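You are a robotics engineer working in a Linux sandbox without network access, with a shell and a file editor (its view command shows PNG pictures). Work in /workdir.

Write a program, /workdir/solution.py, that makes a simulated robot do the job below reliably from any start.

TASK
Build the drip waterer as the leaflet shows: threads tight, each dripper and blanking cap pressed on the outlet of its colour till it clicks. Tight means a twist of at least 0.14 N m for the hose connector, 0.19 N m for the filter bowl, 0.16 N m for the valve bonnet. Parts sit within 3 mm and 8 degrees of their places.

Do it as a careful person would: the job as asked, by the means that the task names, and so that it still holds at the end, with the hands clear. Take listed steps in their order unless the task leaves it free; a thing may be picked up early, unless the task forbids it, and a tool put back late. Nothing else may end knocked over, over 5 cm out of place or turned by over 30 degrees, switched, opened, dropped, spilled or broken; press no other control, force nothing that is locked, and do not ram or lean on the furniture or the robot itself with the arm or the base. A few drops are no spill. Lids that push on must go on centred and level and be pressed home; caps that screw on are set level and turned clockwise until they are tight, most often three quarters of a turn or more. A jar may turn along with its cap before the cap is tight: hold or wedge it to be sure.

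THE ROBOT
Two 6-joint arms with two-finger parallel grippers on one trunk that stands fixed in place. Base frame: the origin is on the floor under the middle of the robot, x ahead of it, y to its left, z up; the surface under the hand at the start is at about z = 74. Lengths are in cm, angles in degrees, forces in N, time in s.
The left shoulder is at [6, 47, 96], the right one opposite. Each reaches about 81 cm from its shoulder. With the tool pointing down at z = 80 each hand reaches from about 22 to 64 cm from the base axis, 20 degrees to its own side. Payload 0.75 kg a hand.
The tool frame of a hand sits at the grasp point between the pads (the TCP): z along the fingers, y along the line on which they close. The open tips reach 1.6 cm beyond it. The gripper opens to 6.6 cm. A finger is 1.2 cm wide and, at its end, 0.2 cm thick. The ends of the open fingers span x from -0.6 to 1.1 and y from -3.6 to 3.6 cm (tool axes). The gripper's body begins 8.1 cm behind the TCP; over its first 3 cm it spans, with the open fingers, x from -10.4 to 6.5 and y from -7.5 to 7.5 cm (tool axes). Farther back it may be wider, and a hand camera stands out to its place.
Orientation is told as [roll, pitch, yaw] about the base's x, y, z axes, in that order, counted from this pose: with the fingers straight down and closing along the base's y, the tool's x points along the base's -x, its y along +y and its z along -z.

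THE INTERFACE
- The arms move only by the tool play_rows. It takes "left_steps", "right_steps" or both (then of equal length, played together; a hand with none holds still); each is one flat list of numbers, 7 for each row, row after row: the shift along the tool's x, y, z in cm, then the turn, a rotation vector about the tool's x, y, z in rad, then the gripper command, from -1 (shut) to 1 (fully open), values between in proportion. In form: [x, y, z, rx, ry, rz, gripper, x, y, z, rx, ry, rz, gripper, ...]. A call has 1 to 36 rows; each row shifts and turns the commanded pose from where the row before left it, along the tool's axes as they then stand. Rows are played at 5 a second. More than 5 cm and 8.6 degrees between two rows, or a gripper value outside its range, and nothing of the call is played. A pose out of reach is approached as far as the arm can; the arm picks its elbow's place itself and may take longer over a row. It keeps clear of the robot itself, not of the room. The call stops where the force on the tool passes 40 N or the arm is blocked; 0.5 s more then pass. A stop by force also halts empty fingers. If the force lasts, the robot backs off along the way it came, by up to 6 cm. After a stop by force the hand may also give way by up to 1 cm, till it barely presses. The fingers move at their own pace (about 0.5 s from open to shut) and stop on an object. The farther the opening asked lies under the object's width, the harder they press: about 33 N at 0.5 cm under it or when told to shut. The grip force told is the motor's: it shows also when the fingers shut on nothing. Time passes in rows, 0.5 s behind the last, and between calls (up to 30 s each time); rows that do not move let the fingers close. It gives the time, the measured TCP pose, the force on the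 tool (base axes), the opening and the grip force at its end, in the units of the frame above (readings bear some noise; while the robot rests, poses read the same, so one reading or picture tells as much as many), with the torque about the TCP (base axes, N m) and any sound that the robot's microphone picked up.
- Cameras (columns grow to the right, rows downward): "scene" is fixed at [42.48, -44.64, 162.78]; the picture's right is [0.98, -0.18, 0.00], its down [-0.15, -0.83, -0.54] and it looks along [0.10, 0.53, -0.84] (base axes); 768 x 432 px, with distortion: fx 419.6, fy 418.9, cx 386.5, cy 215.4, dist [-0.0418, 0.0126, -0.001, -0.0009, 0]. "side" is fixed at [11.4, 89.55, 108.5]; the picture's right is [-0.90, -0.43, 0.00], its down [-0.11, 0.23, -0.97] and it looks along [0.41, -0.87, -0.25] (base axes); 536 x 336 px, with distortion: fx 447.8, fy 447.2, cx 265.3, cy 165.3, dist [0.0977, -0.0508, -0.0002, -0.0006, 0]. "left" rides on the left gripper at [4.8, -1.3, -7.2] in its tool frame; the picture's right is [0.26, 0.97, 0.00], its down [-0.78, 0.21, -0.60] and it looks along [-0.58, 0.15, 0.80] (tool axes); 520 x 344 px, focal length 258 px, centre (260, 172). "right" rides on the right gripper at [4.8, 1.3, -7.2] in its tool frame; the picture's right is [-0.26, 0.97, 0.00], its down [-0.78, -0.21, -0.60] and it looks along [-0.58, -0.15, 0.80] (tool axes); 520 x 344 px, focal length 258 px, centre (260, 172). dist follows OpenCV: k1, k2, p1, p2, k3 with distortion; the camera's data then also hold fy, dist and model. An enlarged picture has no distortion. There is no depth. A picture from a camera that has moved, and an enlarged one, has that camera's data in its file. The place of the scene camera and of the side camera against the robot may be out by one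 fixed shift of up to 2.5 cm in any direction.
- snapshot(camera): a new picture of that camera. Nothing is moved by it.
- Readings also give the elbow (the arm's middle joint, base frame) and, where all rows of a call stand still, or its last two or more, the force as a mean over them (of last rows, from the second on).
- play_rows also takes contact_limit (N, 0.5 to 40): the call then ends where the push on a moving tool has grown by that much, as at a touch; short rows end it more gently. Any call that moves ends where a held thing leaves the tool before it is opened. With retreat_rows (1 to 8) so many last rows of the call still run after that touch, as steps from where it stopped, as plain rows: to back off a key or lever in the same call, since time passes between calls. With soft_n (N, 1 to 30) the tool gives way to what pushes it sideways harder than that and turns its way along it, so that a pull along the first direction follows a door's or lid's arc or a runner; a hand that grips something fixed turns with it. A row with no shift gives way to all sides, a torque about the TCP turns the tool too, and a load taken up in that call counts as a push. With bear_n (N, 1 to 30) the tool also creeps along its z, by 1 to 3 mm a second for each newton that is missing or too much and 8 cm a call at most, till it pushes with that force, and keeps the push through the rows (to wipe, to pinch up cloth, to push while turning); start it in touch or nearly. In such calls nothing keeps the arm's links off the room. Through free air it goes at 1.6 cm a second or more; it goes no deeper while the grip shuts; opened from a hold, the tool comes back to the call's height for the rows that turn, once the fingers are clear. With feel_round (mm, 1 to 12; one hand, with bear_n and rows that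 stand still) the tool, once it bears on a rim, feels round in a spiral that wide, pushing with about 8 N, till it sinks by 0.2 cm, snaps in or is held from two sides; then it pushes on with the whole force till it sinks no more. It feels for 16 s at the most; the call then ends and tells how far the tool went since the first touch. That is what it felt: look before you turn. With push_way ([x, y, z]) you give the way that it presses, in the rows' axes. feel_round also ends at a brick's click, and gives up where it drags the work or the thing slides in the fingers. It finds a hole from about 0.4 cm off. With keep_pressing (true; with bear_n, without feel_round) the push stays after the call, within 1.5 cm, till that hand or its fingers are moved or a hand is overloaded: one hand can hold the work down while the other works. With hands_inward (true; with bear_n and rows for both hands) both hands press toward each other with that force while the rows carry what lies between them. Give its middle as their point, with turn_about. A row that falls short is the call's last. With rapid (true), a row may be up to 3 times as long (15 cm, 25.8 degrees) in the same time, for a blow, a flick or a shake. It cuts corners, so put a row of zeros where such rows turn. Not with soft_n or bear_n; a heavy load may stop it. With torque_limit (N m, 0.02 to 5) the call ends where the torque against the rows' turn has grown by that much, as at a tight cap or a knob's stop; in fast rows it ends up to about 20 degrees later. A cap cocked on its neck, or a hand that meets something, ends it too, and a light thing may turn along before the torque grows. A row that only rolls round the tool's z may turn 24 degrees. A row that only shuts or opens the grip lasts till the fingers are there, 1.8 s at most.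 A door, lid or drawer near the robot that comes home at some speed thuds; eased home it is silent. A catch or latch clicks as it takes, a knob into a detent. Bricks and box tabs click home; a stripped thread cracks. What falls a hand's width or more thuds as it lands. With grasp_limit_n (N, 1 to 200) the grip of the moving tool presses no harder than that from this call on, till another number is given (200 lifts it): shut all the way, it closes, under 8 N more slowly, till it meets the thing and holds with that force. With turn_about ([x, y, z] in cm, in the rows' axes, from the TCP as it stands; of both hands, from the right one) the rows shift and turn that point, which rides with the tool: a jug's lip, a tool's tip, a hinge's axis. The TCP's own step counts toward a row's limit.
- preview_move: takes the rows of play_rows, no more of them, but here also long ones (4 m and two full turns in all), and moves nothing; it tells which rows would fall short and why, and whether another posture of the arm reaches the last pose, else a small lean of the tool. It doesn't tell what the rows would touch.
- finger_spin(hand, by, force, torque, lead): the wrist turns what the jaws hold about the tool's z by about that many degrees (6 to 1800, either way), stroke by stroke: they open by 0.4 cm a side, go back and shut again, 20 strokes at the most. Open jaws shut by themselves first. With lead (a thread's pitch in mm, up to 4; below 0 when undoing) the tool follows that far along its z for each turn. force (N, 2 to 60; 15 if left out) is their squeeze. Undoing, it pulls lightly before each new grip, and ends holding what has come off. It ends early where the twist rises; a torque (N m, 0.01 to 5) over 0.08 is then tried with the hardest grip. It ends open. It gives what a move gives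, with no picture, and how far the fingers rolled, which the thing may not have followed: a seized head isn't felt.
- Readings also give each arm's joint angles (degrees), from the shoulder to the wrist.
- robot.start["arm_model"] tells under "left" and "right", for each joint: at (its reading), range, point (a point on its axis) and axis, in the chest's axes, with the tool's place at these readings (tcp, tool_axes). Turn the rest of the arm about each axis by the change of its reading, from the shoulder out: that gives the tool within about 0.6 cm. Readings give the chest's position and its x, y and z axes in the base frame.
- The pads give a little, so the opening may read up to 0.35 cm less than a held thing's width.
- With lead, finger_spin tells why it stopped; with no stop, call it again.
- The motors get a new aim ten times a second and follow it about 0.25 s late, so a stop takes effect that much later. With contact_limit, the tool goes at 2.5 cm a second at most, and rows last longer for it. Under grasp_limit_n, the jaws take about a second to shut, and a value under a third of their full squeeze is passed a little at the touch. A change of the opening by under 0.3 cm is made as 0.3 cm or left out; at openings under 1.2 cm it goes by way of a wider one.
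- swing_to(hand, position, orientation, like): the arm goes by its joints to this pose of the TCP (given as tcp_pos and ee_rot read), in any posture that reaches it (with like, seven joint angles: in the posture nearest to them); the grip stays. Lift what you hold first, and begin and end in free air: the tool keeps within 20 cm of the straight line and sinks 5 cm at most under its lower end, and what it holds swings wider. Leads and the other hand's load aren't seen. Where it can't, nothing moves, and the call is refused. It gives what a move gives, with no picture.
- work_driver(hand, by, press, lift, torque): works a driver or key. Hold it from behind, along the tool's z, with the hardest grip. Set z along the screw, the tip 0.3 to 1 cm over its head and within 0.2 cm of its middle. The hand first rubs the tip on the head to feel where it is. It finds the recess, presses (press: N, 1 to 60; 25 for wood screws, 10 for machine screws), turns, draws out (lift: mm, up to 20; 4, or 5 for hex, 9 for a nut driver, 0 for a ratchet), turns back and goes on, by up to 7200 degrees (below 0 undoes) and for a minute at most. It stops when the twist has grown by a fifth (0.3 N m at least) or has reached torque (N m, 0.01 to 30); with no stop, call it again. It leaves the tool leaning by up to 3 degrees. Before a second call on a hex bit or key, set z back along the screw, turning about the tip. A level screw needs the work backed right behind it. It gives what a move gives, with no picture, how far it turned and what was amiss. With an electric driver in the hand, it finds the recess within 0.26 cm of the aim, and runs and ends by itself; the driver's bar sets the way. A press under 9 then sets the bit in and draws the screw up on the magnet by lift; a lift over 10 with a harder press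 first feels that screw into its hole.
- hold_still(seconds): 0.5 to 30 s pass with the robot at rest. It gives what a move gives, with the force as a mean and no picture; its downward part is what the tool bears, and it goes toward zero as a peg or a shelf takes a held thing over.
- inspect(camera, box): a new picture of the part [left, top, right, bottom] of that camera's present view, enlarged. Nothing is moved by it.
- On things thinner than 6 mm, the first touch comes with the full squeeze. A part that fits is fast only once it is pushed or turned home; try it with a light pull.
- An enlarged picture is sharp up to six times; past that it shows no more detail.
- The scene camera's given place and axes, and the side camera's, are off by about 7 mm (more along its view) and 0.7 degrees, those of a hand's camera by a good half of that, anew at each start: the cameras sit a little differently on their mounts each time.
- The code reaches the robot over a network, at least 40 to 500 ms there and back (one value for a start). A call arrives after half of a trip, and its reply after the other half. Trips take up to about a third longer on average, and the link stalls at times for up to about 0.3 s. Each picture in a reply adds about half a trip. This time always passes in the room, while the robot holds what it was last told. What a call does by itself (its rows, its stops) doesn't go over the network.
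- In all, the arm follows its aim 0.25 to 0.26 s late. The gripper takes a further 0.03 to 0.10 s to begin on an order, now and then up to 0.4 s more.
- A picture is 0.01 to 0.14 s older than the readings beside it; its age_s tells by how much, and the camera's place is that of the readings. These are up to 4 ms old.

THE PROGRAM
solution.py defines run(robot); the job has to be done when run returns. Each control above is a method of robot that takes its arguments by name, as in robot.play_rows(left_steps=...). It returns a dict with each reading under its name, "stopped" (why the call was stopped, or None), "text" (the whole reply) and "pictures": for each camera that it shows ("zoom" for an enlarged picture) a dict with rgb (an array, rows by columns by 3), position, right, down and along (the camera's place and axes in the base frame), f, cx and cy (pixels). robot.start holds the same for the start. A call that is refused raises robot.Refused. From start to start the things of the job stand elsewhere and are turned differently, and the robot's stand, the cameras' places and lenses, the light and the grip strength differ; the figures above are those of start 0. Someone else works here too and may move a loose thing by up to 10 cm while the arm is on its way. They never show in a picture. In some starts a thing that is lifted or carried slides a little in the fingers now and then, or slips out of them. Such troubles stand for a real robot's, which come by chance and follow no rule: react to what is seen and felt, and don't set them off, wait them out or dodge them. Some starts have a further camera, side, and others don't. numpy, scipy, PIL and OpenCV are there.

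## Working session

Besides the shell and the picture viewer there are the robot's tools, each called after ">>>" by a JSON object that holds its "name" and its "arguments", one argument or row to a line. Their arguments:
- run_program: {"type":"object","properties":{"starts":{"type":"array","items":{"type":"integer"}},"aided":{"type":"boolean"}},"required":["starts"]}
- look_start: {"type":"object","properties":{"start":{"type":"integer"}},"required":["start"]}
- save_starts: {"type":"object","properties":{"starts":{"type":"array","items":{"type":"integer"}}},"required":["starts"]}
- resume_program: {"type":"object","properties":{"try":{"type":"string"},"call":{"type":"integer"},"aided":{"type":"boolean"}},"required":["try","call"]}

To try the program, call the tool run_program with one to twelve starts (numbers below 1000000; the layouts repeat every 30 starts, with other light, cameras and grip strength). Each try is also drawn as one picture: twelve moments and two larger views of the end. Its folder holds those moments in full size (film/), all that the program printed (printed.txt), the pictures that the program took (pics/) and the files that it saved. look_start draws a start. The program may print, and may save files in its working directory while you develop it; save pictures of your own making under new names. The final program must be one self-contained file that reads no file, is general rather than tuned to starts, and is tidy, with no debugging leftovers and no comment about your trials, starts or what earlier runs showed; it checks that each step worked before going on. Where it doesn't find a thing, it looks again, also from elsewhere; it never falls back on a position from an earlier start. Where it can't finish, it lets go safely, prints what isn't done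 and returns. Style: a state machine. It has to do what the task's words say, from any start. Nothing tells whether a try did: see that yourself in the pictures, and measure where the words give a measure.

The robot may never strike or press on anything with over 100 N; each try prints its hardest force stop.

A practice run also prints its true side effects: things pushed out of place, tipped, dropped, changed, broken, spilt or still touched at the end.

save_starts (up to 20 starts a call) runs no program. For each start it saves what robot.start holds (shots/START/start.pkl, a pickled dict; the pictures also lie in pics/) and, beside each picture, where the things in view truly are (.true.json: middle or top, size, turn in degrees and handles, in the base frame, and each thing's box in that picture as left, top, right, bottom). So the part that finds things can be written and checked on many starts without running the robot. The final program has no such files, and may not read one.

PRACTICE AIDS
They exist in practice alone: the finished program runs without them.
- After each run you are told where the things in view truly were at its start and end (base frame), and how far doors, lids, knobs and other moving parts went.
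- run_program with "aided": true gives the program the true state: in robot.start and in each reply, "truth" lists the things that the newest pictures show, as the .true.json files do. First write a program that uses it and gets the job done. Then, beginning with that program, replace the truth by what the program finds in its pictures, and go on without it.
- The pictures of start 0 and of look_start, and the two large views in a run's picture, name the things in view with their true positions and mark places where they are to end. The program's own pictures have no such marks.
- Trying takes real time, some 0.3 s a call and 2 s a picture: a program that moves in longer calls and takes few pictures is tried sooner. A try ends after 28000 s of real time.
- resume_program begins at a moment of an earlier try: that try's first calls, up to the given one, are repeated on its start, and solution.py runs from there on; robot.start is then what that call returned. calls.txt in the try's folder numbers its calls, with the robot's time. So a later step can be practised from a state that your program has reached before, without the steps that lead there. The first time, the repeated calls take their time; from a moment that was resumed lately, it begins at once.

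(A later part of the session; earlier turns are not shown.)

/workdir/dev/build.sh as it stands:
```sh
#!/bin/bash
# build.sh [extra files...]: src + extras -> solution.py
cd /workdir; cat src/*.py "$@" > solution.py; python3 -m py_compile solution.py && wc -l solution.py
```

```bash
cd /workdir; cat src/f_calibration.py src/g_planning.py
```

```text
# ---------------------------------------------------------------- calibration

OFFSET_SPREAD = np.array([1.0, 0.5, 0.6, 2.5, 2.2, 2.2]) * DEG
MOUNT_SPREAD = np.array([0.35, 0.35, 0.35, 0.35 * DEG, 0.35 * DEG, 0.35 * DEG])
BASE_SPREAD = np.array([0.5, 0.5, 0.5])
ARM_SCATTER = np.array([0.02, 0.02, 0.02, 0.0006, 0.0006, 0.0006])


class Calibration:
    """Joint offsets, camera mounts and the manifold's place, fitted to all views of the manifold.

    The unknowns are fifteen for each arm, then x, y and yaw for each place the manifold has had."""

    def __init__(self, arms):
        self.arms, self.views = list(arms), []
        self.spread = np.tile(np.concatenate([OFFSET_SPREAD, MOUNT_SPREAD, BASE_SPREAD]), len(arms))
        self.prior = np.zeros(len(self.spread))
        self.values, self.covariance = self.prior.copy(), np.diag(self.spread ** 2)

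    @property
    def manifold(self):
        return on_table(*self.values[-3:])

    def relocate(self, pose, shift, yaw):
        """Begins a new place of the manifold, known to the given shift and yaw."""
        place, spread = [pose[0, 3], pose[1, 3], heading(pose[:, 0])], np.array([shift, shift, yaw])
        self.prior, self.values = np.append(self.prior, place), np.append(self.values, place)
        self.spread = np.append(self.spread, spread)
        self.covariance = np.pad(self.covariance, (0, 3))
        self.covariance[-3:, -3:] = np.diag(spread ** 2)

    def predicted(self, values, arm, joints, end):
        own = values[15 * self.arms.index(arm):][:15]
        camera = forward(arm.shoulder + own[12:], joints + own[:6]) @ arm.camera_place @ step_pose(own[6:12])
        return inverse(camera) @ on_table(*values[end - 3:end])

    def linearised(self, arm, joints, end):
        """The manifold's expected pose in the camera's frame and how it moves with the unknowns."""
        pose = self.predicted(self.values, arm, joints, end)
        rows, first = np.zeros((6, len(self.values))), 15 * self.arms.index(arm)
        for k in [*range(first, first + 15), *range(end - 3, end)]:
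            values = self.values.copy()
            values[k] += 1e-5
            rows[:, k] = pose_step(self.predicted(values, arm, joints, end) @ inverse(pose)) / 1e-5
        return pose, rows

    def expect(self, arm):
        pose, rows = self.linearised(arm, arm.joints, len(self.values))
        return pose, rows @ self.covariance @ rows.T + np.diag((2 * ARM_SCATTER) ** 2)

    def add(self, arm, pose, information):
        """Adds a measured pose of the manifold in the arm's camera and fits the unknowns anew."""
        weight = np.linalg.inv(np.linalg.inv(information + 1e-6 * np.eye(6)) + np.diag(ARM_SCATTER ** 2))
        self.views.append((arm, arm.joints.copy(), len(self.values), pose, weight))
        for robust in (0, 1):
            total, pull = np.diag(self.spread ** -2.0), (self.prior - self.values) / self.spread ** 2
            for owner, joints, end, seen, weight in self.views:
                expected, rows = self.linearised(owner, joints, end)
                miss = pose_step(seen @ inverse(expected))
                weight = weight / (1 + robust * (miss @ weight @ miss) / 30)
                total += rows.T @ weight @ rows
                pull += rows.T @ weight @ miss
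            self.covariance = np.linalg.inv(total)
            self.values = self.values + self.covariance @ pull
        for k, owner in enumerate(self.arms):
            own = self.values[15 * k:][:15]
            owner.offsets, owner.mount, owner.base = own[:6], step_pose(own[6:12]), owner.shoulder + own[12:]


# ---------------------------------------------------------------- planning

TIP = 1.6
TILTS = np.array([0, 8, 14, 20, 26, 32, 38, 44, 50]) * DEG
SCREWING_REACH, OUTLET_REACH = 56.0, 66.5
FRICTION_CENTRE, FRICTION_RADIUS = np.array([1.5, 0.0, 0.0]), 16.0


class Loose:
    """A part on the table."""

    def __init__(self, kind, pose, score):
        self.kind, self.pose, self.score, self.moved = kind, pose, score, False

    @property
    def middle(self):
        return apply(self.pose, self.kind.height / 2 * UP)


class Room:
    """What stands on the table: the manifold, the (kind, seat) pairs mounted on it and the loose parts."""

    def __init__(self):
        self.manifold, self.mounted, self.loose = None, [], []

    def enter(self, seen, count):
        """Takes in a part that was seen, of whose kind there are so many."""
        same = [part for part in self.loose if part.kind is seen.kind]
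        nearest = min(same, key=lambda part: norm(part.middle - seen.middle), default=None)
        if nearest is not None and norm(nearest.middle - seen.middle) < 1.9:
            nearest.pose, nearest.score = seen.pose, seen.score
        elif len(same) < count:
            self.loose.append(seen)
        elif same:
            self.loose[self.loose.index(nearest)] = seen

    def mounted_cylinders(self):
        return [(seat[:2], radius, seat[2] + top) for kind, seat in self.mounted for radius, _, top, _ in kind.layers()]

    def clearance(self, points, without=None):
        """The least distance of the points from everything; heights count threefold, as they are known best."""
        local = apply(inverse(self.manifold), points)
        gaps = [(np.linalg.norm(local[:, :2] - centre, axis=1) - radius, local[:, 2] - top)
                for centre, radius, top in BODY_CYLINDERS + self.mounted_cylinders()]
        gaps += [(np.maximum(low - local, local - high)[:, :2].max(1), local[:, 2] - high[2])
                 for low, high in (PLATE, BLOCK, PIPE)]
        for part in self.loose:
            if part is not without:
                for centre in apply(part.pose, np.outer((0.15, 0.5, 0.85), UP) * part.kind.height):
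                    gaps.append((np.linalg.norm(points[:, :2] - centre[:2], axis=1) - part.kind.radius - 0.3,
                                 points[:, 2] - 2 * part.middle[2] + TABLE))
        return min(3 * local[:, 2].min(), *(np.maximum(beside, 3 * above).min() for beside, above in gaps))


@functools.lru_cache
def gripper_points(opening):
    """Points on the fingers, the camera and the body of the gripper."""
    points = [(x, y, -7.0) for x in (3, 5, 6.5) for y in np.linspace(-3, 3, 5)]
    points += [(x, y, -8.1) for x in np.linspace(-10.4, 6.5, 12) for y in np.linspace(-7.5, 7.5, 11)]
    for rise in (0, 0.3, 0.7, 1.2, 1.8, 2.4, 3, 3.7, 4.5, 5.3, 6.2, 7.2, 8.4):
        half, thickness = min(0.55 + 0.37 * rise, 2.7), min(0.2 + 0.42 * rise, 2.6)
        points += [(x, side * (opening / 2 + y), TIP - rise) for side in (-1, 1) for y in (0, thickness)
                   for x in np.linspace(-half, half, 3 + int(rise / 2))]
    return np.array(points)


def grip_on(tips, tilt):
    """The tool's pose in the frame of an upright cylinder, with the lowest corner of its tips at that height."""
    inset = 0.4 + 0.5 * np.sin(tilt)
    return tool_pose((0, 0, tips + inset * np.cos(tilt) + 0.5 * np.sin(tilt)), 0, tilt) @ frame(None, (inset - TIP) * UP)


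def stance(arm, room, foot, grip, opening, lift=4.0, without=None, yaws=None):
    """The best way to have the tool at a part's foot with this grip: its cost and the part's frame."""
    bearing, best = arm.bearing(foot), (np.inf, None)
    for yaw in bearing + np.arange(-150, 151, 10) * DEG if yaws is None else yaws:
        place = frame(rot_z(yaw), foot)
        pose = place @ grip
        joints = [arm.joints_for(shifted(pose, z * UP)) for z in (0, lift)]
        spare = min(np.min(joints - JOINT_LOW), np.min(JOINT_HIGH - joints))
        cost = abs(wrap(yaw - bearing)) + 3 * max(0.0, 1 - spare / (10 * DEG)) ** 2 + 0.5 * abs(joints[0][3])
        if spare < 0 or cost > best[0] or not arm.reaches(arm.raised(pose, TRAVEL_Z)):
            continue
        points = apply(pose, gripper_points(round(opening, 1)))
        gap = room.clearance(points, without)
        toward_leaflet = np.max(points[:, 0] - max(foot[0], 62) - 0.45 * (points[:, 2] - TABLE))
        cost += 6 * max(0.0, 1.3 - gap) ** 2 + max(0.0, toward_leaflet - 1)
        if gap > 0.3 and cost < best[0]:
            best = cost, place
    return best


def plan_transfer(arm, room, part, target, lift):
    """The cost, the grip and the frame for taking a part so that it can be set down at the target."""
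    best, width = (np.inf, None, None), 2 * part.kind.radius
    for tilt in TILTS:
        grip, cost = grip_on(part.kind.tips, tilt), 6 * tilt
        if cost < best[0]:
            taking, place = stance(arm, room, part.pose[:3, 3], grip, width + 1.4, 5.0, part)
            if cost + taking < best[0]:
                cost += taking + stance(arm, room, target, grip, width + 0.7, lift, part)[0]
                best = min(best, (cost, grip, place), key=lambda plan: plan[0])
    return best


def plate_distance(manifold, points):
    local = apply(inverse(manifold), points)
    return np.linalg.norm(np.maximum(np.abs(local[..., :2]) - PLATE[1, :2], 0), axis=-1)


def free_spots(arm, room, part, sweep=()):
    """Places on the table within easy reach where a part has room, the best first."""
    spots = np.array([(x, y, TABLE) for x in np.arange(35, 62, 2.0) for y in np.arange(-50, 63, 2.0)])
    reach = np.linalg.norm(spots[:, :2] - arm.shoulder[:2], axis=1)
    room_left = np.min([plate_distance(pose, spots) - 1.5 for pose in [room.manifold, *sweep]]
                       + [np.linalg.norm(spots[:, :2] - other.middle[:2], axis=1) - other.kind.radius
                          for other in room.loose if other is not part], axis=0) - part.kind.radius
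    costs = 0.1 * np.linalg.norm(spots - part.middle, axis=1) + np.maximum(6 - room_left, 0) + 0.15 * np.abs(reach - 50)
    usable = (reach > 36) & (reach < 55) & (room_left > 2)
    return spots[usable][np.argsort(costs[usable])][:12]


def reach_lacking(manifold, arms, seats):
    """By how much the arms fall short of working on these seats with the manifold at this place."""
    lacks = [31 - apply(manifold, PLATE[1] * [(1, 1, 0), (1, -1, 0), (-1, 1, 0), (-1, -1, 0)])[:, 0].min()]
    for seat in seats:
        arm, reach = (arms[1], OUTLET_REACH) if seat[0] > 0 else (arms[0], SCREWING_REACH)
        lacks.append(norm((apply(manifold, seat) - arm.shoulder)[:2]) - reach)
    return max(lacks)


def dragged(manifold, handle, way, length):
    """The manifold's poses, cm by cm, as it is pulled by the handle."""
    poses = [manifold]
    for _ in range(length):
        lever = poses[-1][:3, :3] @ (handle - FRICTION_CENTRE)
        swivel = rot_z(np.cross(lever, way)[2] / (FRICTION_RADIUS ** 2 + lever @ lever)) @ poses[-1][:3, :3]
        poses.append(frame(swivel, apply(poses[-1], handle) + way - swivel @ handle))
    return poses


def in_the_way(room, sweep):
    """The loose parts that the manifold would touch, or leave without room for the fingers."""
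    return [part for part in room.loose if min(
        min(plate_distance(pose, part.middle) for pose in sweep) - 1.2 * min(1, norm(sweep[-1][:3, 3] - sweep[0][:3, 3]) / 4),
        plate_distance(sweep[-1], part.middle) - 1.5) < part.kind.radius
        and plate_distance(sweep[0], part.middle) > min(plate_distance(pose, part.middle) for pose in sweep) + 0.2]


def plan_pull(arms, room, seats):
    """How to pull the manifold into reach: arm, tool pose, opening, shift and the poses it goes through."""
    taken = [tuple(seat[:2]) for kind, seat in room.mounted if kind not in (SCREEN, PISTON, SPRING)]
    handles = [((x, 0), radius, (4.3, 5.25)) for x, radius, _ in PORTS.values()]
    handles += [(outlet, POST_RADIUS, (6.05,)) for outlet in OUTLETS]
    options = []
    for (centre, radius, levels), angle in itertools.product(handles, np.arange(0, 360, 10) * DEG):
        if centre not in taken:
            handle, way = np.array([*centre, 0.0]), rot_z(angle)[:, 0]
            sweep = dragged(room.manifold, handle, way, 20)
            lacks = [max(reach_lacking(pose, arms, seats), 0) + 0.05 * k for k, pose in enumerate(sweep)]
            sweep = sweep[:max(int(np.argmin(lacks)), 1) + 1]
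            cost = 4 * min(lacks) + 2 * len(in_the_way(room, sweep)) + (8 if radius < 1 else 0)
            options.append((cost, handle, radius, levels, angle, sweep))
    best = (np.inf, None)
    for cost, handle, radius, levels, angle, sweep in sorted(options, key=lambda option: option[0])[:40]:
        shift, opening = apply(sweep[-1], handle) - apply(sweep[0], handle), min(2 * radius + 1.6, FULL_OPENING)
        yaws = [angle + side * np.pi / 2 + slant * DEG for side in (-1, 1) for slant in (-20, -10, 0, 10, 20)]
        for arm, tips, tilt in itertools.product(arms, levels, TILTS):
            total = cost + 3 * tilt + (tips == 5.25)
            if total < best[0]:
                grip = grip_on(tips, tilt)
                taking, place = stance(arm, room, apply(room.manifold, handle), grip, opening, yaws=yaws)
                if total + 0.5 * taking < best[0] and arm.reaches(shifted(place @ grip, shift)):
                    best = total + 0.5 * taking, (arm, place @ grip, opening, shift, sweep)
    return best[1]


def plan_strokes(arm, room, foot, kind):
    """The longest run of the last joint in which the upright fingers can turn a part on its neck."""
    grip, runs = grip_on(kind.tips, 0), [[]]
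    upright = frame(rot_z(arm.bearing(foot)), foot) @ grip
    for roll in np.arange(-160, 161, 4) * DEG:
        pose = upright @ frame(rot_z(roll - arm.joints_for(upright)[5]))
        if room.clearance(apply(pose, gripper_points(round(2 * kind.radius + 0.6, 1)))) > 0.25:
            runs[-1].append((roll, pose))
        else:
            runs.append([])
    run = max(runs, key=len)
    return (run[0][1], run[0][0], run[-1][0]) if len(run) > 5 and arm.reaches(run[0][1]) else None


def viewpoint(arm, target, distance, tilt=0.0, yaw=0.0, spin=0.0):
    """A pose from which the hand's camera has the target in the free upper part of its picture."""
    for lean in tilt + np.arange(0, 60, 4) * DEG:
        axes = tool_pose((0, 0, 0), arm.bearing(target) + yaw * arm.sign, lean, spin * arm.sign)[:3, :3]
        sight = axes @ unit((-0.3, 0.08 * arm.sign, 0.95))
        position = target - axes @ arm.camera[:3, 3] - distance * sight
        position = position - sight * max(0.0, (TABLE + 15 - position[2]) / max(-sight[2], 0.3))
        pose = frame(axes, position)
        if arm.reaches(pose) and position[0] < 58:
            return pose
    return None


def overlook(arm, pose):
    """A pose well above a grip, with the same turn, from which the camera sees the place of that grip."""
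    sight = pose[:3, :3] @ unit((-0.3, 0.08 * arm.sign, 0.95))
    camera = pose[:3, :3] @ arm.camera[:3, 3]
    above = shifted(pose, -camera - sight * (12 + camera[2]) / max(-sight[2], 0.45))
    above[2, 3] = pose[2, 3] + 12
    return arm.raised(above, 0) if arm.reaches(arm.raised(above, 0)) else arm.raised(pose, pose[2, 3] + 12)
```

```bash
cd /workdir; cat src/h_job.py
```

```text
# ---------------------------------------------------------------- the job

class Step:
    """A step of the leaflet: the part meets the manifold at height entry, and comes to rest at height rest."""

    def __init__(self, stage, kind, seat, entry, rest, twist=None, clicks=False):
        self.stage, self.kind, self.seat, self.entry, self.rest = stage, kind, np.array(seat, float), entry, rest
        self.twist, self.clicks, self.tries = twist, clicks, 0


def leaflet_steps(outlet_kinds):
    """The steps in their order; the twists are readings, which hold the wrist's friction too."""
    tap, filter_, valve = ((PORTS[name][0], 0, SEAT_Z) for name in ("tap", "filter", "valve"))
    steps = [Step(1, SCREEN, filter_, NECK_Z, SEAT_Z),
             Step(2, BOWL, filter_, SEAT_Z + SCREEN.height, 6.7, twist=0.36),
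             Step(3, PISTON, valve, NECK_Z, SEAT_Z),
             Step(4, SPRING, np.add(valve, 2.4 * UP), SEAT_Z + PISTON.height, 8.2),
             Step(5, BONNET, valve, 10.2, 6.4, twist=0.32),
             Step(6, CONNECTOR, tap, NECK_Z, 6.4, twist=0.30)]
    steps += [Step(8 if kind is CAP else 7, kind, (*outlet, SEAT_Z), NECK_Z, 5.9, clicks=True)
              for outlet, kind in zip(OUTLETS, outlet_kinds)]
    return sorted(steps, key=lambda step: step.stage)


# Views of the manifold: place along it, distance, then tilt, yaw and spin of the tool in degrees.
CALIBRATION_VIEWS = [(0, 38, 5, 0, 0), (-3, 30, 25, 20, 0), (0, 28, 0, 0, 70), (3, 28, 0, 0, 140), (0, 26, 20, -30, 40),
                     (-3, 24, -10, 0, 0), (0, 28, 20, 30, -50), (3, 30, 0, 0, -110), (0, 22, 10, 0, -20)]
# Views of an arm's part of the table: bearing from the middle of that part in degrees, reach, spin of the tool.
TABLE_VIEWS = [(0, 38, 0), (0, 54, 0), (0, 69, 0), (22, 62, 20), (22, 44, 20), (-22, 44, -20), (-22, 62, -20),
               (0, 74, 30), (0, 48, 60), (35, 55, 0), (-35, 55, 0)]
LOOSE_FIT = np.diag([1, 1, 1, 0.05, 0.05, 0.05]) ** 2
STANDING_MODES = np.diag([1, 1, 0.5, 0.01, 0.01, 0])[:5]


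def held_modes(kind):
    """How a part may sit off its expected place between the pads."""
    pivot, pitch, roll = kind.tips + 0.6, 2 * DEG, 0.7 * DEG
    return np.array([(0.2, 0, 0, 0, 0, 0), (0, 0.1, 0, 0, 0, 0), (0, 0, 0.25, 0, 0, 0),
                     (-pivot * pitch, 0, 0, 0, pitch, 0), (0, pivot * roll, 0, roll, 0, 0)])


class GiveUp(Exception):
    """The job can't be finished."""


class Job:
    """The state machine: each state does one thing, checks it and names the next state."""

    def __init__(self, robot):
        self.robot, self.arms = robot, [Arm(robot, "left"), Arm(robot, "right")]
        self.calibration, self.room = Calibration(self.arms), Room()
        self.arm, self.steps, self.rings = None, None, [[] for _ in OUTLETS]
        self.part = self.step = self.spot = self.grip = self.place = self.held = self.pull_plan = None
        self.counts = collections.Counter()

    def run(self):
        state = self.calibrate
        while state is not None:
            try:
                self.count("states", 600, "too many attempts")
                state = state()
            except Dropped:
                state = self.after_drop
            except (Obstructed, self.robot.Refused):
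                state = self.after_bump
            except GiveUp as reason:
                state = self.give_up(reason)

    # ------------------------------------------------------------ helpers

    def count(self, what, limit, reason):
        self.counts[what] += 1
        if self.counts[what] > limit:
            raise GiveUp(reason)
        return self.counts[what] - 1

    def use(self, arm):
        """Gives the table to this arm."""
        other = self.arms[arm is self.arms[0]]
        if self.arm is not arm:
            self.arm = other
            other.park()
        self.arm = arm
        return arm

    def arm_for(self, kind):
        return self.arms[kind in RIGHT_KINDS]

    def view(self, target, distance, tilt=0, yaw=0, spin=0):
        """A picture of the target from a new viewpoint, or None where the arm can't get there."""
        pose = viewpoint(self.arm, np.asarray(target, float), distance, tilt * DEG, yaw * DEG, spin * DEG)
        if pose is None:
            return None
        self.arm.opening = FULL_OPENING
        self.arm.travel(pose)
        return self.arm.photograph()

    def see_manifold(self, picture):
        """Measures the manifold near its last place; tells whether it is there."""
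        guess, covariance = self.calibration.expect(self.arm)
        mounted = self.room.mounted_cylinders()
        for search in (False, True)[int(np.trace(covariance[:3, :3]) > 0.3 ** 2):]:
            start = search_manifold(picture, guess, covariance + 0.02 * LOOSE_FIT, mounted) if search else None
            pose, information, matched, expected = fit_manifold([picture], guess, LOOSE_FIT, mounted, start)
            if matched > max(0.45 * expected, 15):
                self.calibration.add(self.arm, pose, information)
                self.room.manifold = self.calibration.manifold
                picture.pose = self.arm.pose @ self.arm.camera
                for ring, colours in zip(self.rings, ring_colours(picture, pose, mounted)):
                    ring += list(colours)
                return True
        return False

    def find_manifold(self):
        """Looks for the manifold from high above, with no idea of where it stands."""
        for x, y, yaw in [(52, 11, 25), (60, 11, 0), (44, 11, 25), (52, 22, 10), (52, 0, 40)]:
            picture = self.view((x, y, TABLE), 46, 5, yaw)
            place = spot_manifold(picture) if picture else None
            for turned in (0, np.pi) if place else ():
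                pose = on_table(place[0], place[1], place[2] + turned)
                self.calibration.relocate(pose, 2.0 if self.room.manifold is None else 1.0, 4 * DEG)
                if self.see_manifold(picture):
                    return
        raise GiveUp("the manifold can't be found")

    def measure_manifold(self, views):
        """Looks at the manifold from these viewpoints, and searches for it where it has gone."""
        misses = 0
        for along, distance, *angles in views:
            picture = self.view(apply(self.room.manifold, (along + 2 - 4 * self.arm.sign, -1, 4)), distance, *angles)
            misses = 0 if picture is None or self.see_manifold(picture) else misses + 1
            if misses == 2:
                self.find_manifold()

    def see_parts(self, picture):
        """Takes the loose parts that the picture shows into the room."""
        found = find_parts(picture, self.room, LEFT_KINDS + RIGHT_KINDS)
        for part in found:
            self.room.enter(part, sum(step.kind is part.kind for step in self.steps))
        return found

    def see_standing(self, picture, kind, pose, spread):
        """Where a part stands that is expected at the pose, or None where it isn't there."""
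        modes = STANDING_MODES * (spread, spread, spread, 1, 1, 1)
        seen, support = fit_part(picture, kind, inverse(picture.pose) @ pose, modes)
        return picture.pose @ seen if support > 0.42 else None

    def see_held(self):
        """Measures the part in the fingers and the manifold under it; tells which of them were seen."""
        picture, kind = self.arm.photograph(), self.part.kind
        fits = [fit_part(picture, kind, self.held, held_modes(kind))]
        if fits[0][1] < 0.55:
            fits.append(fit_part(picture, kind, self.held, 3.5 * held_modes(kind)))
        pose, support = max(fits, key=lambda fit: fit[1])
        if support > 0.35:
            self.held = pose
        picture.hide(apply(self.held, kind.hull()), 0.01)
        return support > 0.35, self.step is None or self.see_manifold(picture)

    def foot(self):
        """The foot of the held part in the manifold's frame."""
        return (inverse(self.room.manifold) @ self.arm.pose @ self.arm.camera @ self.held)[:3, 3]

    def holding(self, position, yaw):
        """The tool's pose that has the held part upright at the position."""
        return frame(rot_z(yaw), position) @ inverse(self.arm.camera @ self.held)

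    def let_go(self, lift=4.0):
        self.arm.set_fingers(self.arm.width + 0.9)
        self.held = None
        self.arm.push(lift * UP, 0.8)

    def plan_move(self, part, sweep=()):
        """Plans to set a part down at a free spot; tells whether that can be done."""
        arm = self.arm_for(part.kind)
        for spot in free_spots(arm, self.room, part, sweep):
            cost, grip, place = plan_transfer(arm, self.room, part, spot, 4.0)
            if grip is not None:
                self.part, self.step, self.spot, self.grip, self.place = part, None, spot, grip, place
                return True
        return False

    def plan_freeing(self, part, sweep=()):
        """Plans to move a part, or else the neighbour that keeps the fingers from it."""
        self.count("moves", 25, "there is no room to take the " + part.kind.name)
        others = sorted(self.room.loose, key=lambda other: norm(other.middle - part.middle))
        toward = unit((self.arm_for(part.kind).shoulder - part.middle) * (1, 1, 0))
        others.sort(key=lambda other: other is not part and norm(other.middle - part.middle - 6 * toward))
        if not any(self.plan_move(other, sweep) for other in others[:4]):
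            raise GiveUp("there is no room to take the " + part.kind.name)

    # ------------------------------------------------------------ states

    def calibrate(self):
        """Finds the manifold, and by it the errors of both arms and their cameras; reads the rings."""
        for arm in self.arms[::-1]:
            self.use(arm)
            if self.room.manifold is None:
                self.find_manifold()
            self.measure_manifold(CALIBRATION_VIEWS)
        self.steps = leaflet_steps(outlet_kinds(self.rings))
        return self.choose

    def missing(self, kinds):
        return [kind for kind in kinds if sum(step.kind is kind for step in self.steps)
                > sum(part.kind is kind for part in self.room.loose)]

    def survey(self):
        """Looks over the table for the parts whose places aren't known."""
        self.count("surveys", 14, "parts can't be found")
        for arm, kinds in zip(self.arms, (LEFT_KINDS, RIGHT_KINDS)):
            for bearing, reach, spin in TABLE_VIEWS:
                if self.missing(kinds):
                    self.use(arm)
                    way = rot_z((bearing * arm.sign + (-8 if arm.sign > 0 else 33)) * DEG)[:, 0]
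                    picture = self.view((*(arm.shoulder + reach * way)[:2], TABLE), 34, 0, 0, spin)
                    if picture is not None:
                        self.see_parts(picture)
        return self.choose

    def choose(self):
        """Decides what is to be done next."""
        if not self.steps:
            return self.finish
        if self.missing(LEFT_KINDS + RIGHT_KINDS):
            return self.survey
        seats = [step.seat for step in self.steps]
        if reach_lacking(self.room.manifold, self.arms, seats) > (0.9 if self.counts["pulls"] < 2 else 1.8):
            self.pull_plan = plan_pull(self.arms, self.room, seats)
            if self.pull_plan is None:
                raise GiveUp("the manifold is out of reach")
            blocking = in_the_way(self.room, self.pull_plan[-1])
            if not blocking:
                return self.pull
            self.plan_freeing(blocking[0], self.pull_plan[-1])
            return self.approach
        options = []
        for step, part in itertools.product(self.steps, self.room.loose):
            if step.stage == self.steps[0].stage and part.kind is step.kind:
                cost, grip, place = plan_transfer(self.arm_for(part.kind), self.room, part,
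                                                  apply(self.room.manifold, step.seat), step.entry - step.rest + 3)
                options.append((cost, step, part, grip, place))
        cost, self.step, self.part, self.grip, self.place = min(
            options, key=lambda option: option[0] + 0.8 * option[1].seat[0])
        if cost > 9 and not (cost < np.inf and self.part.moved):
            self.plan_freeing(self.part)
        return self.approach

    def pull(self):
        """Pulls the manifold nearer by one of its ports."""
        self.count("pulls", 7, "the manifold can't be pulled into reach")
        arm, pose, opening, shift, sweep = self.pull_plan
        self.use(arm).opening = opening
        self.part = None
        hover = shifted(pose, 3.3 * UP)
        arm.travel(hover)
        arm.settle(hover, across=0.12)
        before = self.room.manifold
        if not self.see_manifold(arm.photograph()) or norm((self.room.manifold - before)[:3, 3]) > 0.4:
            return self.relocate
        arm.sink_to(pose[2, 3])
        arm.set_fingers(0, FULL_SQUEEZE)
        start = arm.pose[:3, 3]
        with contextlib.suppress(Dropped, Obstructed):
            arm.drag(shift)
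        gone = int(np.clip(round((arm.pose[:3, 3] - start) @ unit(shift)), 0, len(sweep) - 1))
        arm.set_fingers(opening)
        self.room.manifold = sweep[gone]
        return self.relocate

    def relocate(self):
        """Measures the manifold anew after it has moved."""
        self.calibration.relocate(self.room.manifold, 1.2, 5 * DEG)
        self.measure_manifold(CALIBRATION_VIEWS[0::4])
        return self.choose

    def approach(self):
        """Comes over the part in two stages, and looks at it each time."""
        self.count("approaches", 70, "the parts can't be taken")
        arm, part, kind = self.use(self.arm_for(self.part.kind)), self.part, self.part.kind
        arm.opening = FULL_OPENING
        arm.travel(overlook(arm, self.place @ self.grip))
        before = [(other, other.middle) for other in self.room.loose]
        found = self.see_parts(arm.photograph())
        if not any(other.kind is kind and norm(other.middle - part.middle) < 0.5 for other in found):
            self.room.loose = [other for other in self.room.loose if other is not part]
            return self.choose
        if any(other not in self.room.loose or norm(other.middle - middle) > 1.2 for other, middle in before):
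            return self.choose
        self.place[:3, 3] = part.pose[:3, 3]
        near = shifted(self.place @ self.grip, (kind.height - kind.tips + 0.8) * UP)
        arm.opening = 2 * kind.radius + 1.4
        arm.slide(arm.raised(near, arm.pose[2, 3] - 2), near)
        seen = self.see_standing(arm.photograph(), kind, self.place, 0.35)
        if seen is None:
            self.room.loose.remove(part)
            return self.choose
        self.place[:3, 3] = np.append(seen[:2, 3], TABLE + np.clip(seen[2, 3] - TABLE, -0.3, 0.3))
        return self.take

    def take(self):
        """Grips the part and lifts it."""
        arm, kind, pose = self.arm, self.part.kind, self.place @ self.grip
        arm.settle(shifted(pose, (kind.height - kind.tips + 0.7) * UP), across=0.08)
        arm.sink_to(pose[2, 3])
        arm.set_fingers(0, kind.squeeze)
        self.room.loose.remove(self.part)
        if abs(arm.width - 2 * kind.radius) > 0.45:
            arm.set_fingers(2 * kind.radius + 1.4)
            return self.choose
        held = inverse(arm.pose) @ self.place
        held[1, 3] = 0
        self.held = inverse(arm.camera) @ frame(inverse(self.grip)[:3, :3], held[:3, 3])
        arm.push(2 * UP, 0.5)
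        return self.set_down if self.step is None else self.carry

    def set_down(self):
        """Stands the held part on a free spot of the table."""
        arm, part, self.step = self.arm, self.part, None
        self.see_held()
        spots = free_spots(arm, self.room, part)
        for spot in spots if self.spot is None else [self.spot, *spots]:
            place = stance(arm, self.room, spot, inverse(arm.camera @ self.held), arm.width + 0.9)[1]
            if place is not None:
                arm.travel(shifted(self.holding(spot, heading(place[:, 0])), 2.5 * UP))
                self.see_held()
                goal = self.holding(spot, heading(place[:, 0]))
                arm.settle(shifted(goal, 1.0 * UP), across=0.4)
                arm.sink_to(goal[2, 3] - 0.05)
                foot = (arm.pose @ arm.camera @ self.held)[:2, 3]
                part.pose, part.moved, self.spot = on_table(*foot), True, None
                self.let_go()
                self.room.loose.append(part)
                return self.choose
        raise GiveUp("there is no room to set down the " + part.kind.name)

    def carry(self):
        """Brings the held part over its seat."""
        arm, step, self.spot = self.arm, self.step, None
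        self.count(("carries", step), 6, "the " + step.kind.name + " can't be brought to its place")
        seat = apply(self.room.manifold, (*step.seat[:2], step.rest))
        place = stance(arm, self.room, seat, inverse(arm.camera @ self.held), arm.width + 0.7,
                       step.entry - step.rest + 3)[1]
        if place is None:
            return self.set_down
        self.place = place
        arm.travel(self.holding(seat + (step.entry - step.rest + 1.5) * UP, heading(place[:, 0])))
        self.calibration.relocate(self.room.manifold, 0.15, 0.4 * DEG)
        return self.align

    def align(self):
        """Sets the part's foot just over its seat, by eye."""
        arm, step = self.arm, self.step
        aim = np.append(step.seat[:2], step.entry + 0.45)
        for attempt in range(5):
            part_seen, manifold_seen = self.see_held()
            if not (part_seen and manifold_seen):
                return self.set_down if manifold_seen else self.lost_manifold
            goal = self.holding(apply(self.room.manifold, aim), heading(self.place[:, 0]))
            miss = self.foot() - aim
            if attempt and norm(miss[:2]) < 0.06 + 0.015 * attempt and abs(miss[2]) < 0.3:
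                break
            if self.room.clearance(apply(shifted(goal, (step.rest - aim[2]) * UP), gripper_points(round(arm.width, 1)))) < 0.1:
                return self.set_down
            arm.settle(goal, (arm.camera @ self.held)[:3, 3])
        return self.insert

    def lost_manifold(self):
        """Sets the part down and looks for the manifold."""
        self.count("lost", 4, "the manifold can't be seen")
        self.set_down()
        return self.relocate

    def insert(self):
        """Lowers the part onto its seat and checks that it went in."""
        arm, step = self.arm, self.step
        arm.push((step.rest - self.foot()[2] - 0.2) * UP, 0.25)
        for _ in range(3):
            if self.foot()[2] > step.rest + 0.12:
                arm.push(-0.2 * UP)
        self.see_held()
        if self.foot()[2] > step.rest + 0.35:
            self.count(("inserts", step), 6, "the " + step.kind.name + " doesn't go in")
            arm.push((step.entry - step.rest + 2) * UP)
            return self.align
        if step.clicks:
            return self.press
        self.let_go(0 if step.twist else 3.5)
        return self.screw if step.twist else self.check

    def press(self):
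        """Presses the part down till it clicks."""
        arm, relaxed = self.arm, self.arm.aim
        arm.snapped = False
        arm.set_fingers(0, FULL_SQUEEZE)
        with contextlib.suppress(Obstructed):
            for force in (8, 5, 4, 4, 4, 4, 3, 3, 3, 3):
                if not arm.snapped:
                    arm.bear(-force * UP)
            arm.ease(relaxed)
        self.let_go(3.5)
        if not arm.snapped:
            raise GiveUp("the " + self.step.kind.name + " doesn't click")
        return self.check

    def screw(self):
        """Turns the part clockwise, stroke by stroke, till it is tight."""
        arm, step, kind = self.arm, self.step, self.step.kind
        strokes = plan_strokes(arm, self.room, apply(self.room.manifold, step.seat), kind)
        if strokes is None:
            raise GiveUp("the " + kind.name + " can't be turned")
        seated, first, last = strokes
        opening, slack, turned = 2 * kind.radius + 0.6, step.rest - step.seat[2], 0.0
        arm.push((kind.height - kind.tips + 0.8) * UP, 0.8)
        arm.opening = opening + 0.3
        hover = shifted(seated, (slack + kind.height - kind.tips + 0.7) * UP)
        arm.swing(shifted(hover, 1.5 * UP))
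        arm.settle(hover, across=0.06)
        while turned < 4.6 * 2 * np.pi:
            arm.sink_to(seated[2, 3] + slack * max(1 - turned / (6 * np.pi), 0))
            arm.set_fingers(0, FULL_SQUEEZE)
            if abs(arm.width - 2 * kind.radius) > 0.45:
                break
            begin, stroke = arm.joints[5], last - arm.joints[5]
            free = arm.push(-slack * stroke / (6 * np.pi) * UP, roll=stroke, roll_step=8 * DEG, torque_limit=0.17)
            tight = (not free or arm.twist > 0.6 * step.twist) and self.tighten(last + 6 * DEG)
            turned += arm.joints[5] - begin
            arm.set_fingers(opening)
            if tight:
                arm.push((kind.height - kind.tips + 1) * UP, 0.8)
                return self.check
            arm.push((0, 0, 0), roll=first - arm.aim[5])
        raise GiveUp("the " + kind.name + " doesn't get tight")

    def tighten(self, last):
        """Turns on in small steps while the twist keeps up; tells whether the part is tight."""
        arm, low, high = self.arm, 0, 0
        while arm.joints[5] < last and low < 4 and high < 2:
            high = high + 1 if arm.twist > self.step.twist else 0
            low = low + 1 if arm.twist < 0.45 * self.step.twist else 0
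            if high < 2:
                arm.push((0, 0, 0), roll=(0.7 if high else 3) * DEG)
        return high == 2

    def check(self):
        """Looks whether the part sits at its place."""
        step, picture = self.step, self.arm.photograph()
        self.room.mounted.append((step.kind, step.seat))
        self.calibration.relocate(self.room.manifold, 0.15, 0.4 * DEG)
        self.see_manifold(picture)
        seat = self.room.manifold @ frame(None, step.seat)
        seen = self.see_standing(picture, step.kind, seat, 0.4)
        self.seen = None if seen is None else (inverse(seat) @ seen)[:3, 3]
        self.steps.remove(step)
        return self.choose

    def after_drop(self):
        """Goes on without the part that has slipped out."""
        self.count("drops", 8, "parts keep slipping from the fingers")
        self.held = None
        self.arm.rise()
        return self.choose

    def after_bump(self):
        """Backs off from whatever stopped the arm."""
        self.count("bumps", 10, "the arm keeps being stopped")
        if self.held is None:
            self.arm.set_fingers(max(self.arm.opening, self.arm.width + 0.6))
        self.arm.rise()
        if self.held is not None:
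            return self.set_down
        return self.calibrate if self.steps is None else self.relocate

    def finish(self):
        """Takes the hands clear."""
        for arm in self.arms:
            arm.park()

    def give_up(self, reason):
        """Lets go safely and tells what isn't done."""
        print("Not finished: %s. Not done: %s." % (
            reason, ", ".join(step.kind.name for step in self.steps) if self.steps else "all steps"))
        with contextlib.suppress(Dropped, Obstructed, GiveUp, self.robot.Refused):
            if self.held is not None:
                self.set_down()
            self.arm.set_fingers(max(self.arm.opening, self.arm.width + 0.6))
            self.finish()


def run(robot):
    Job(robot).run()
```

```bash
cd /workdir; cat dev/harness.py dev/trace.py dev/truth_eyes.py dev/resume.py dev/load.py dev/show.py dev/calls.py
```

```text
# ================================================================ DEV HARNESS
import pickle, time, traceback
np.set_printoptions(precision=2, suppress=True, linewidth=220)
LOG = []
def note(tag, **kw): LOG.append(dict(kind='note', tag=tag, n=SPY.count, **kw))
def extra(r): return [l for l in r['text'].split('\n') if not l.startswith(('left_','right_','chest','time','left joints','right joints'))]
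class Spy:
    def __init__(s, robot):
        s.r = robot; s.start = robot.start; s.Refused = robot.Refused; s.count = 0; s.truth = robot.start.get('truth'); s.tag=''; s.time=0
    def __getattr__(s, name):
        f = getattr(s.r, name)
        def call(**kw):
            r = f(**kw); s.count += 1; s.time=r.get('time_s',s.time)
            if r.get('truth'): s.truth = r['truth']
            pics = {k: {**p, 'rgb': cv2.imencode('.png', np.ascontiguousarray(p['rgb']))[1]} for k, p in (r.get('pictures') or {}).items()}
            LOG.append(dict(kind=name, n=s.count, tag=s.tag, kw={k: v for k, v in kw.items()}, r={k: v for k, v in r.items() if k != 'pictures'}, pics=pics))
            return r
        return call
def manT(truth):
    m = [t for t in truth if t['name'] == 'drip manifold'][0]
    return on_table(m['centre'][0], m['centre'][1], m['yaw'] * DEG)
def thing(name, truth=None):
    return [t for t in (truth or SPY.truth) if t['name'] == name]
def zoom_on(cam, X, half, tag):
    c = cams()[cam]; d = np.array(X, float) - c['position']; z = d @ c['along']
    u = c['cx'] + c['f'] * (d @ c['right']) / z; v = c['cy'] + c['f'] * (d @ c['down']) / z; h = half * c['f'] / z
    H, W = c['rgb'].shape[:2]; u = np.clip(u, h * 1.6, W - h * 1.6); v = np.clip(v, h, H - h)
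    SPY.tag = tag; r = SPY.inspect(camera=cam, box=[int(u - 1.6 * h), int(v - h), int(u + 1.6 * h), int(v + h)]); SPY.tag = ''
    return r
def run(robot):
    global SPY
    SPY = Spy(robot)
    try: main(SPY)
    except Exception: traceback.print_exc()
    finally: pickle.dump(LOG, open('log.pkl', 'wb'))
import base64, zlib, io
class _P(pickle.Pickler):
    def persistent_id(s, o):
        if o is SPY: return 'spy'
        if isinstance(o, type) and globals().get(o.__name__) is o and o.__module__ == Spy.__module__: return o.__name__
class _U(pickle.Unpickler):
    def persistent_load(s, i): return SPY if i == 'spy' else globals()[i]
def checkpoint(tag, obj):
    b = io.BytesIO(); _P(b).dump(obj); LOG.append(dict(kind='check', tag=tag, n=SPY.count, blob=base64.b64encode(zlib.compress(b.getvalue())).decode(), truth=SPY.truth, cams=cams()))
def cams(): return globals().get('CAMS') or {k: {**p, 'rgb': np.zeros(p['rgb'].shape[:2] + (0,))} for k, p in SPY.start['pictures'].items()}
def restore():
    SPY.count = RESUME['n']; SPY.truth = pickle.loads(RESUME['truth']); globals()['CAMS'] = pickle.loads(RESUME['cams'])
    return _U(io.BytesIO(zlib.decompress(base64.b64decode(RESUME['blob'])))).load()
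# ---- tracing
def _where(job, name):
    ts = [t for t in (SPY.truth or []) if t['name'] == name]
    return ts
def P(*a): print('%4d %3d' % (SPY.time, SPY.count), *a, flush=True)
def _wrap_state(name):
    f = getattr(Job, name)
    def g(self):
        SPY.tag = name + ' ' + (self.part.kind.name if self.part else ''); SPY.job = self
        if name in CHECK: checkpoint(SPY.tag, (self, name))
        try: nxt = f(self)
        except (Dropped, Obstructed, GiveUp, SPY.Refused) as e: P('!!', SPY.tag, type(e).__name__, str(e)[:110]); raise
        info = ''
        if name == 'choose' and nxt.__name__ == 'approach': info = '%s -> %s tilt %d az %d at %s' % (self.part.kind.name, 'seat' if self.step else self.spot[:2], angle_between(self.grip[:3, 2], -UP) / DEG + .5, wrap(heading(self.place[:, 0]) - self.arm_for(self.part.kind).bearing(self.place[:3, 3])) / DEG, self.place[:2, 3])
        if name == 'take' and self.held is not None: info = 'w %.2f held-plan %s' % (self.arm.width, (self.grip @ self.arm.camera @ self.held)[:3, 3])
        if name in ('align', 'insert') and self.held is not None and self.step: H = self.grip @ self.arm.camera @ self.held; info = 'foot %s inhand %s %s F %s' % (self.foot() - np.append(self.step.seat[:2], self.step.rest), H[:3, 3], (H[:2, 2] / DEG).round(1), self.arm.force.round())
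        if name == 'check': info = 'seen %s' % getattr(self, 'seen', '')
        if name in ('relocate', 'calibrate'): info = 'M %s %.1f lack %.1f' % (self.room.manifold[:2, 3], heading(self.room.manifold[:, 0]) / DEG, reach_lacking(self.room.manifold, self.arms, [s.seat for s in self.steps]))
        P(name, '>', nxt.__name__ if nxt else None, info, *SAY); SAY.clear()
        if STOP(self, name): return None
        return nxt
    g.__name__ = name; setattr(Job, name, g)
SAY = []; CHECK = ('choose', 'align', 'insert', 'press', 'screw', 'check', 'after_drop', 'after_bump'); STOP = lambda job, name: False
for _n in 'calibrate survey choose pull relocate approach take set_down carry align lost_manifold insert press screw check after_drop after_bump finish'.split() + globals().get('MORE_STATES', []):
    if hasattr(Job, _n): _wrap_state(_n)
_photo = Arm.photograph
def _photograph(self, box=None):
    p = _photo(self, box); note('pose', side=self.side, pose=self.pose, cam=self.camera, w=self.width, M=SPY.job.room.manifold, mounted=[(k.name, s) for k, s in SPY.job.room.mounted]); return p
Arm.photograph = _photograph
_fit = fit_part
def fit_part(picture, kind, guess, modes):
    T, s = _fit(picture, kind, guess, modes)
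    if modes is not globals().get('_QUIET'): note('fit', kind_=kind.name, guess=guess, modes=modes, T=T, s=s, cam=picture.pose); SAY.append('s%.2f' % s)
    return T, s
_fm = fit_manifold
def fit_manifold(*a, **k):
    r = _fm(*a, **k); SAY.append('m%d/%d' % r[2:]); return r
_settle = Arm.settle
def _st(self, goal, point=(0, 0, 0), **k):
    n = SPY.count; _settle(self, goal, point, **k); SAY.append('set%d:%.2f' % (SPY.count - n, norm(self.miss(goal, point)[:2])))
Arm.settle = _st
_bear = Arm.bear
def _b(self, f):
    try: _bear(self, f)
    finally: SAY.append('F%d/%d%s' % (self.force[2], norm(self.force[:2]), '*' * self.snapped))
Arm.bear = _b
_push = Arm.push
def _p(self, *a, **k):
    r = _push(self, *a, **k)
    if k.get('roll', 0) > 0: SAY.append('%s%.2f' % ('|' if 'torque_limit' in k else '', self.twist) + ('' if r else '!'))
    return r
Arm.push = _p
def main(robot):
    if 'RESUME' in globals():
        job, name = restore(); job.arm.update({**job.arm.reply}); state = getattr(job, name); job.calibrate, first = (lambda: (job.__dict__.pop('calibrate'), state)[1]), 0
        SPY.job = job; job.run()
    else: job = SPY.job = Job(robot); job.run()
KIND = {k.name: k for k in LEFT_KINDS + RIGHT_KINDS}
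def outlet_kinds(rings): return [DRIPPERS['blue'], CAP, DRIPPERS['yellow'], CAP, DRIPPERS['green'], DRIPPERS['red']]
def find_parts(picture, room, kinds):
    job = SPY.job; out = []
    if not hasattr(job, 'X'): job.X = shifted(np.eye(4), room.manifold[:3, 3] - manT(SPY.start['truth'])[:3, 3])
    for t in SPY.truth:
        if t['name'] in KIND and t['foot_top_z'][0] < 74.5:
            if t['tilt'] > 20: P('LYING', t); raise GiveUp('lying')
            arm = job.arms[t['name'] not in [k.name for k in LEFT_KINDS]]; sh = arm.shoulder[:2]; m = manT(SPY.start['truth'])[:2, 3] - sh
            a = heading(m + job.X[:2, 3]) - heading(m); c = rot_z(a)[:2, :2] @ (np.array(t['centre'][:2]) - sh) + sh
            if picture.shows(picture.project(apply(inverse(picture.pose), t['centre']))): out.append(Loose(KIND[t['name']], on_table(*c), 1))
    return out
import sys,pickle,glob
log=pickle.load(open(f'/workdir/runs/{sys.argv[1]}/log.pkl','rb'));cs=[e for e in log if e['kind']=='check']
if len(sys.argv)<3: print([(i,e['tag'],e['n']) for i,e in enumerate(cs)]);sys.exit()
e=cs[int(sys.argv[2])] if sys.argv[2].lstrip('-').isdigit() else [e for e in cs if e['tag']==sys.argv[2]][-1]
open('/workdir/tmp/resume.py','w').write('RESUME = '+repr(dict(n=e['n'],blob=e['blob'],truth=pickle.dumps(e['truth']),cams=pickle.dumps(e['cams'])))+'\n');print(e['tag'],'call',e['n'])
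import glob,pickle,sys,time
import numpy as np
np.set_printoptions(precision=2,suppress=True,linewidth=220)
for _f in sorted(glob.glob('/workdir/src/*.py')): exec(compile(open(_f).read(),_f,'exec'))
sys.path.insert(0,'/workdir/dev')
from mont import mont
def manT(truth):
    m=[t for t in truth if t['name']=='drip manifold'][0]
    return on_table(m['centre'][0],m['centre'][1],m['yaw']*DEG)
def dots(im,px,col,k=1,r=1):
    for p in np.reshape(px,(-1,2)):
        if np.all(np.abs(p)<5000): cv2.circle(im,tuple(np.int32(np.round(((p+.5)*k-.5)*8))),int(r*8),col,-1,cv2.LINE_AA,3)
def bgr(p,k=1,g=1):
    im=cv2.resize(p.rgb[:,:,::-1],None,fx=k,fy=k,interpolation=cv2.INTER_CUBIC)
    return np.ascontiguousarray((255*(im/255.)**g).astype(np.uint8))
def plot(series,w=500,h=330,title=''):
    im=np.full((h,w,3),255,np.uint8);A=np.vstack([np.c_[x,y] for x,y in series]);lo,hi=A.min(0),A.max(0);lo,hi=lo-.05*(hi-lo)-1e-9,hi+.05*(hi-lo)+1e-9
    P=lambda a:np.c_[(a[:,0]-lo[0])/(hi[0]-lo[0])*w,(hi[1]-a[:,1])/(hi[1]-lo[1])*h]
    o=P(np.zeros((1,2)))[0].clip(-9,5000).astype(int);cv2.line(im,(o[0],0),(o[0],h),(200,200,200));cv2.line(im,(0,o[1]),(w,o[1]),(200,200,200))
    cols=[(255,0,0),(0,160,0),(0,0,255),(200,0,200),(0,160,200),(200,160,0),(0,0,0),(120,120,120)]
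    for k,(x,y) in enumerate(series): dots(im,P(np.c_[x,y]),cols[k%8],r=2)
    cv2.putText(im,f'{title} x[{lo[0]:.2f},{hi[0]:.2f}] y[{lo[1]:.2f},{hi[1]:.2f}]',(3,14),0,.45,(0,0,0));cv2.rectangle(im,(0,0),(w-1,h-1),(0,0,0));return im
def getlog(run):
    return pickle.load(open(glob.glob(f'/workdir/runs/{run}*/log.pkl')[0] if '_' not in run else f'/workdir/runs/{run}/log.pkl','rb'))
def pdata(e):
    p=list(e['pics'].values())[0];return {**p,'rgb':cv2.imdecode(p['rgb'],1)}
def readT(r,side): return frame(Rotation.from_euler('xyz',r[side+'_ee_rot'],degrees=True).as_matrix()@TOOL_DOWN,r[side+'_tcp_pos'])
SH={'left':np.array([6,47,96.]),'right':np.array([6,-47,96.])}
def save(ims,cols=3,w=500,labels=None,name='a'): cv2.imwrite(f'/workdir/tmp/{name}.png',mont(ims,cols,w,labels))
import base64,zlib,io
class _U(pickle.Unpickler):
    def persistent_load(s,i): return None if i=='spy' else globals()[i]
def unblob(e): return _U(io.BytesIO(zlib.decompress(base64.b64decode(e['blob'])))).load()
import json
def layout(n):
    T={}
    for f in glob.glob(f'/workdir/shots/{n%30}/pics/*.true.json'):
        d=json.load(open(f))
        for t in (d if isinstance(d,list) else d.get('things',d.get('truth'))): T[(t['name'],round(t['centre'][0]),round(t['centre'][1]))]=t
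    return list(T.values())
KIND={k.name:k for k in LEFT_KINDS+RIGHT_KINDS}
def shots(run):
    """(entry, Picture with true-ish pose, pose note) for each tagged hand picture"""
    log=getlog(run);out=[]
    for e,n in zip(log,log[1:]+[{}]):
        if e.get('pics') and n.get('kind')=='note' and n['tag']=='look': n=log[log.index(n)+1] if False else [x for x in log if x['kind']=='note' and x['tag']=='pose' and x['n']==e['n']][:1];n=n[0] if isinstance(n,list) and n else (n or {})
        if e.get('pics') and n.get('kind')=='note' and n['tag']=='pose': out.append((e,n))
    return out
def picture_of(e,n):
    p=Picture(pdata(e));p.pose=n['pose']@n['cam']
    for side in(-1,1): p.hide(apply(inverse(n['cam']),(FINGER+(0,n['w']/2,0))*(1,side,1)),0.02)
    return p
def overlay(p,kind,pose,size=390,marks=True,half=None):
    c=apply(pose,[0,0,kind.height/2]);u=p.project(c);h=(half or np.hypot(kind.radius,kind.height/2)*1.15)*p.f/c[2];k=size/(2*h)
    A=np.array([[k,0,size/2-k*u[0]],[0,k,size/2-k*u[1]]]);im=cv2.warpAffine(p.rgb[:,:,::-1],A,(size,size),flags=cv2.INTER_CUBIC)
    pts,_=visible_edges(p,kind,pose);dots(im,p.project(apply(pose,pts))@A[:,:2].T+A[:,2],(255,0,255),r=1)
    return im
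exec(open('/workdir/dev/load.py').read())
import re
log=getlog(sys.argv[1]);es=[e for e in log if e.get('pics')]
sel=sys.argv[2]
if re.fullmatch(r'[\d,\-]+',sel):
    ns=[];
    for p in sel.split(','):
        a=p.split('-');ns+=list(range(int(a[0]),int(a[-1])+1))
    es=[e for e in es if e['n'] in ns]
else: es=[e for e in es if re.search(sel,e['tag'])]
cols=int(sys.argv[3]) if len(sys.argv)>3 else 3;es=es[:int(sys.argv[4]) if len(sys.argv)>4 else 12]
save([np.ascontiguousarray(pdata(e)['rgb'][:,:,::-1]) for e in es],cols,1560//cols,[f"{e['n']} {e['tag']}" for e in es])
exec(open('/workdir/dev/load.py').read())
log=getlog(sys.argv[1]);a,b=int(sys.argv[2]),int(sys.argv[3])
for e in log:
    if not a<=e['n']<=b: continue
    if e['kind'] in('note',): print('   note',e['tag'],{k:(np.round(v,2).tolist() if isinstance(v,np.ndarray) else v) for k,v in e.items() if k not in('kind','tag','n') and np.size(v)<10});continue
    if e['kind']=='check': continue
    r=e['r'];kw={k:v for k,v in e['kw'].items() if 'steps' not in k};s=''
    for side in('left','right'):
        if side+'_steps' in e['kw']:
            R=np.reshape(e['kw'][side+'_steps'],(-1,7));s+=f"{side[0]} {len(R)} rows sum {R[:,:3].sum(0)} {np.degrees(R[:,3:6].sum(0)).round()} g{R[-1,6]:.2f} -> {r[side+'_tcp_pos']} {r[side+'_ee_rot']} F{r[side+'_force']} M{r[side+'_ft_torque']} w{r[side+'_grip_width']} gf{r[side+'_gripper_force']}"
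    print(e['n'],r.get('time_s'),e['kind'][:4],e['tag'],kw or '',s,[l for l in r['text'].split('\n') if not l.startswith(('left_','right_','chest','time','left joints','right joints'))] if 'play' in e['kind'] else '')
```

```bash
cd /workdir; dev/build.sh dev/harness.py dev/truth_eyes.py dev/trace.py
```

```text
1783 solution.py
```

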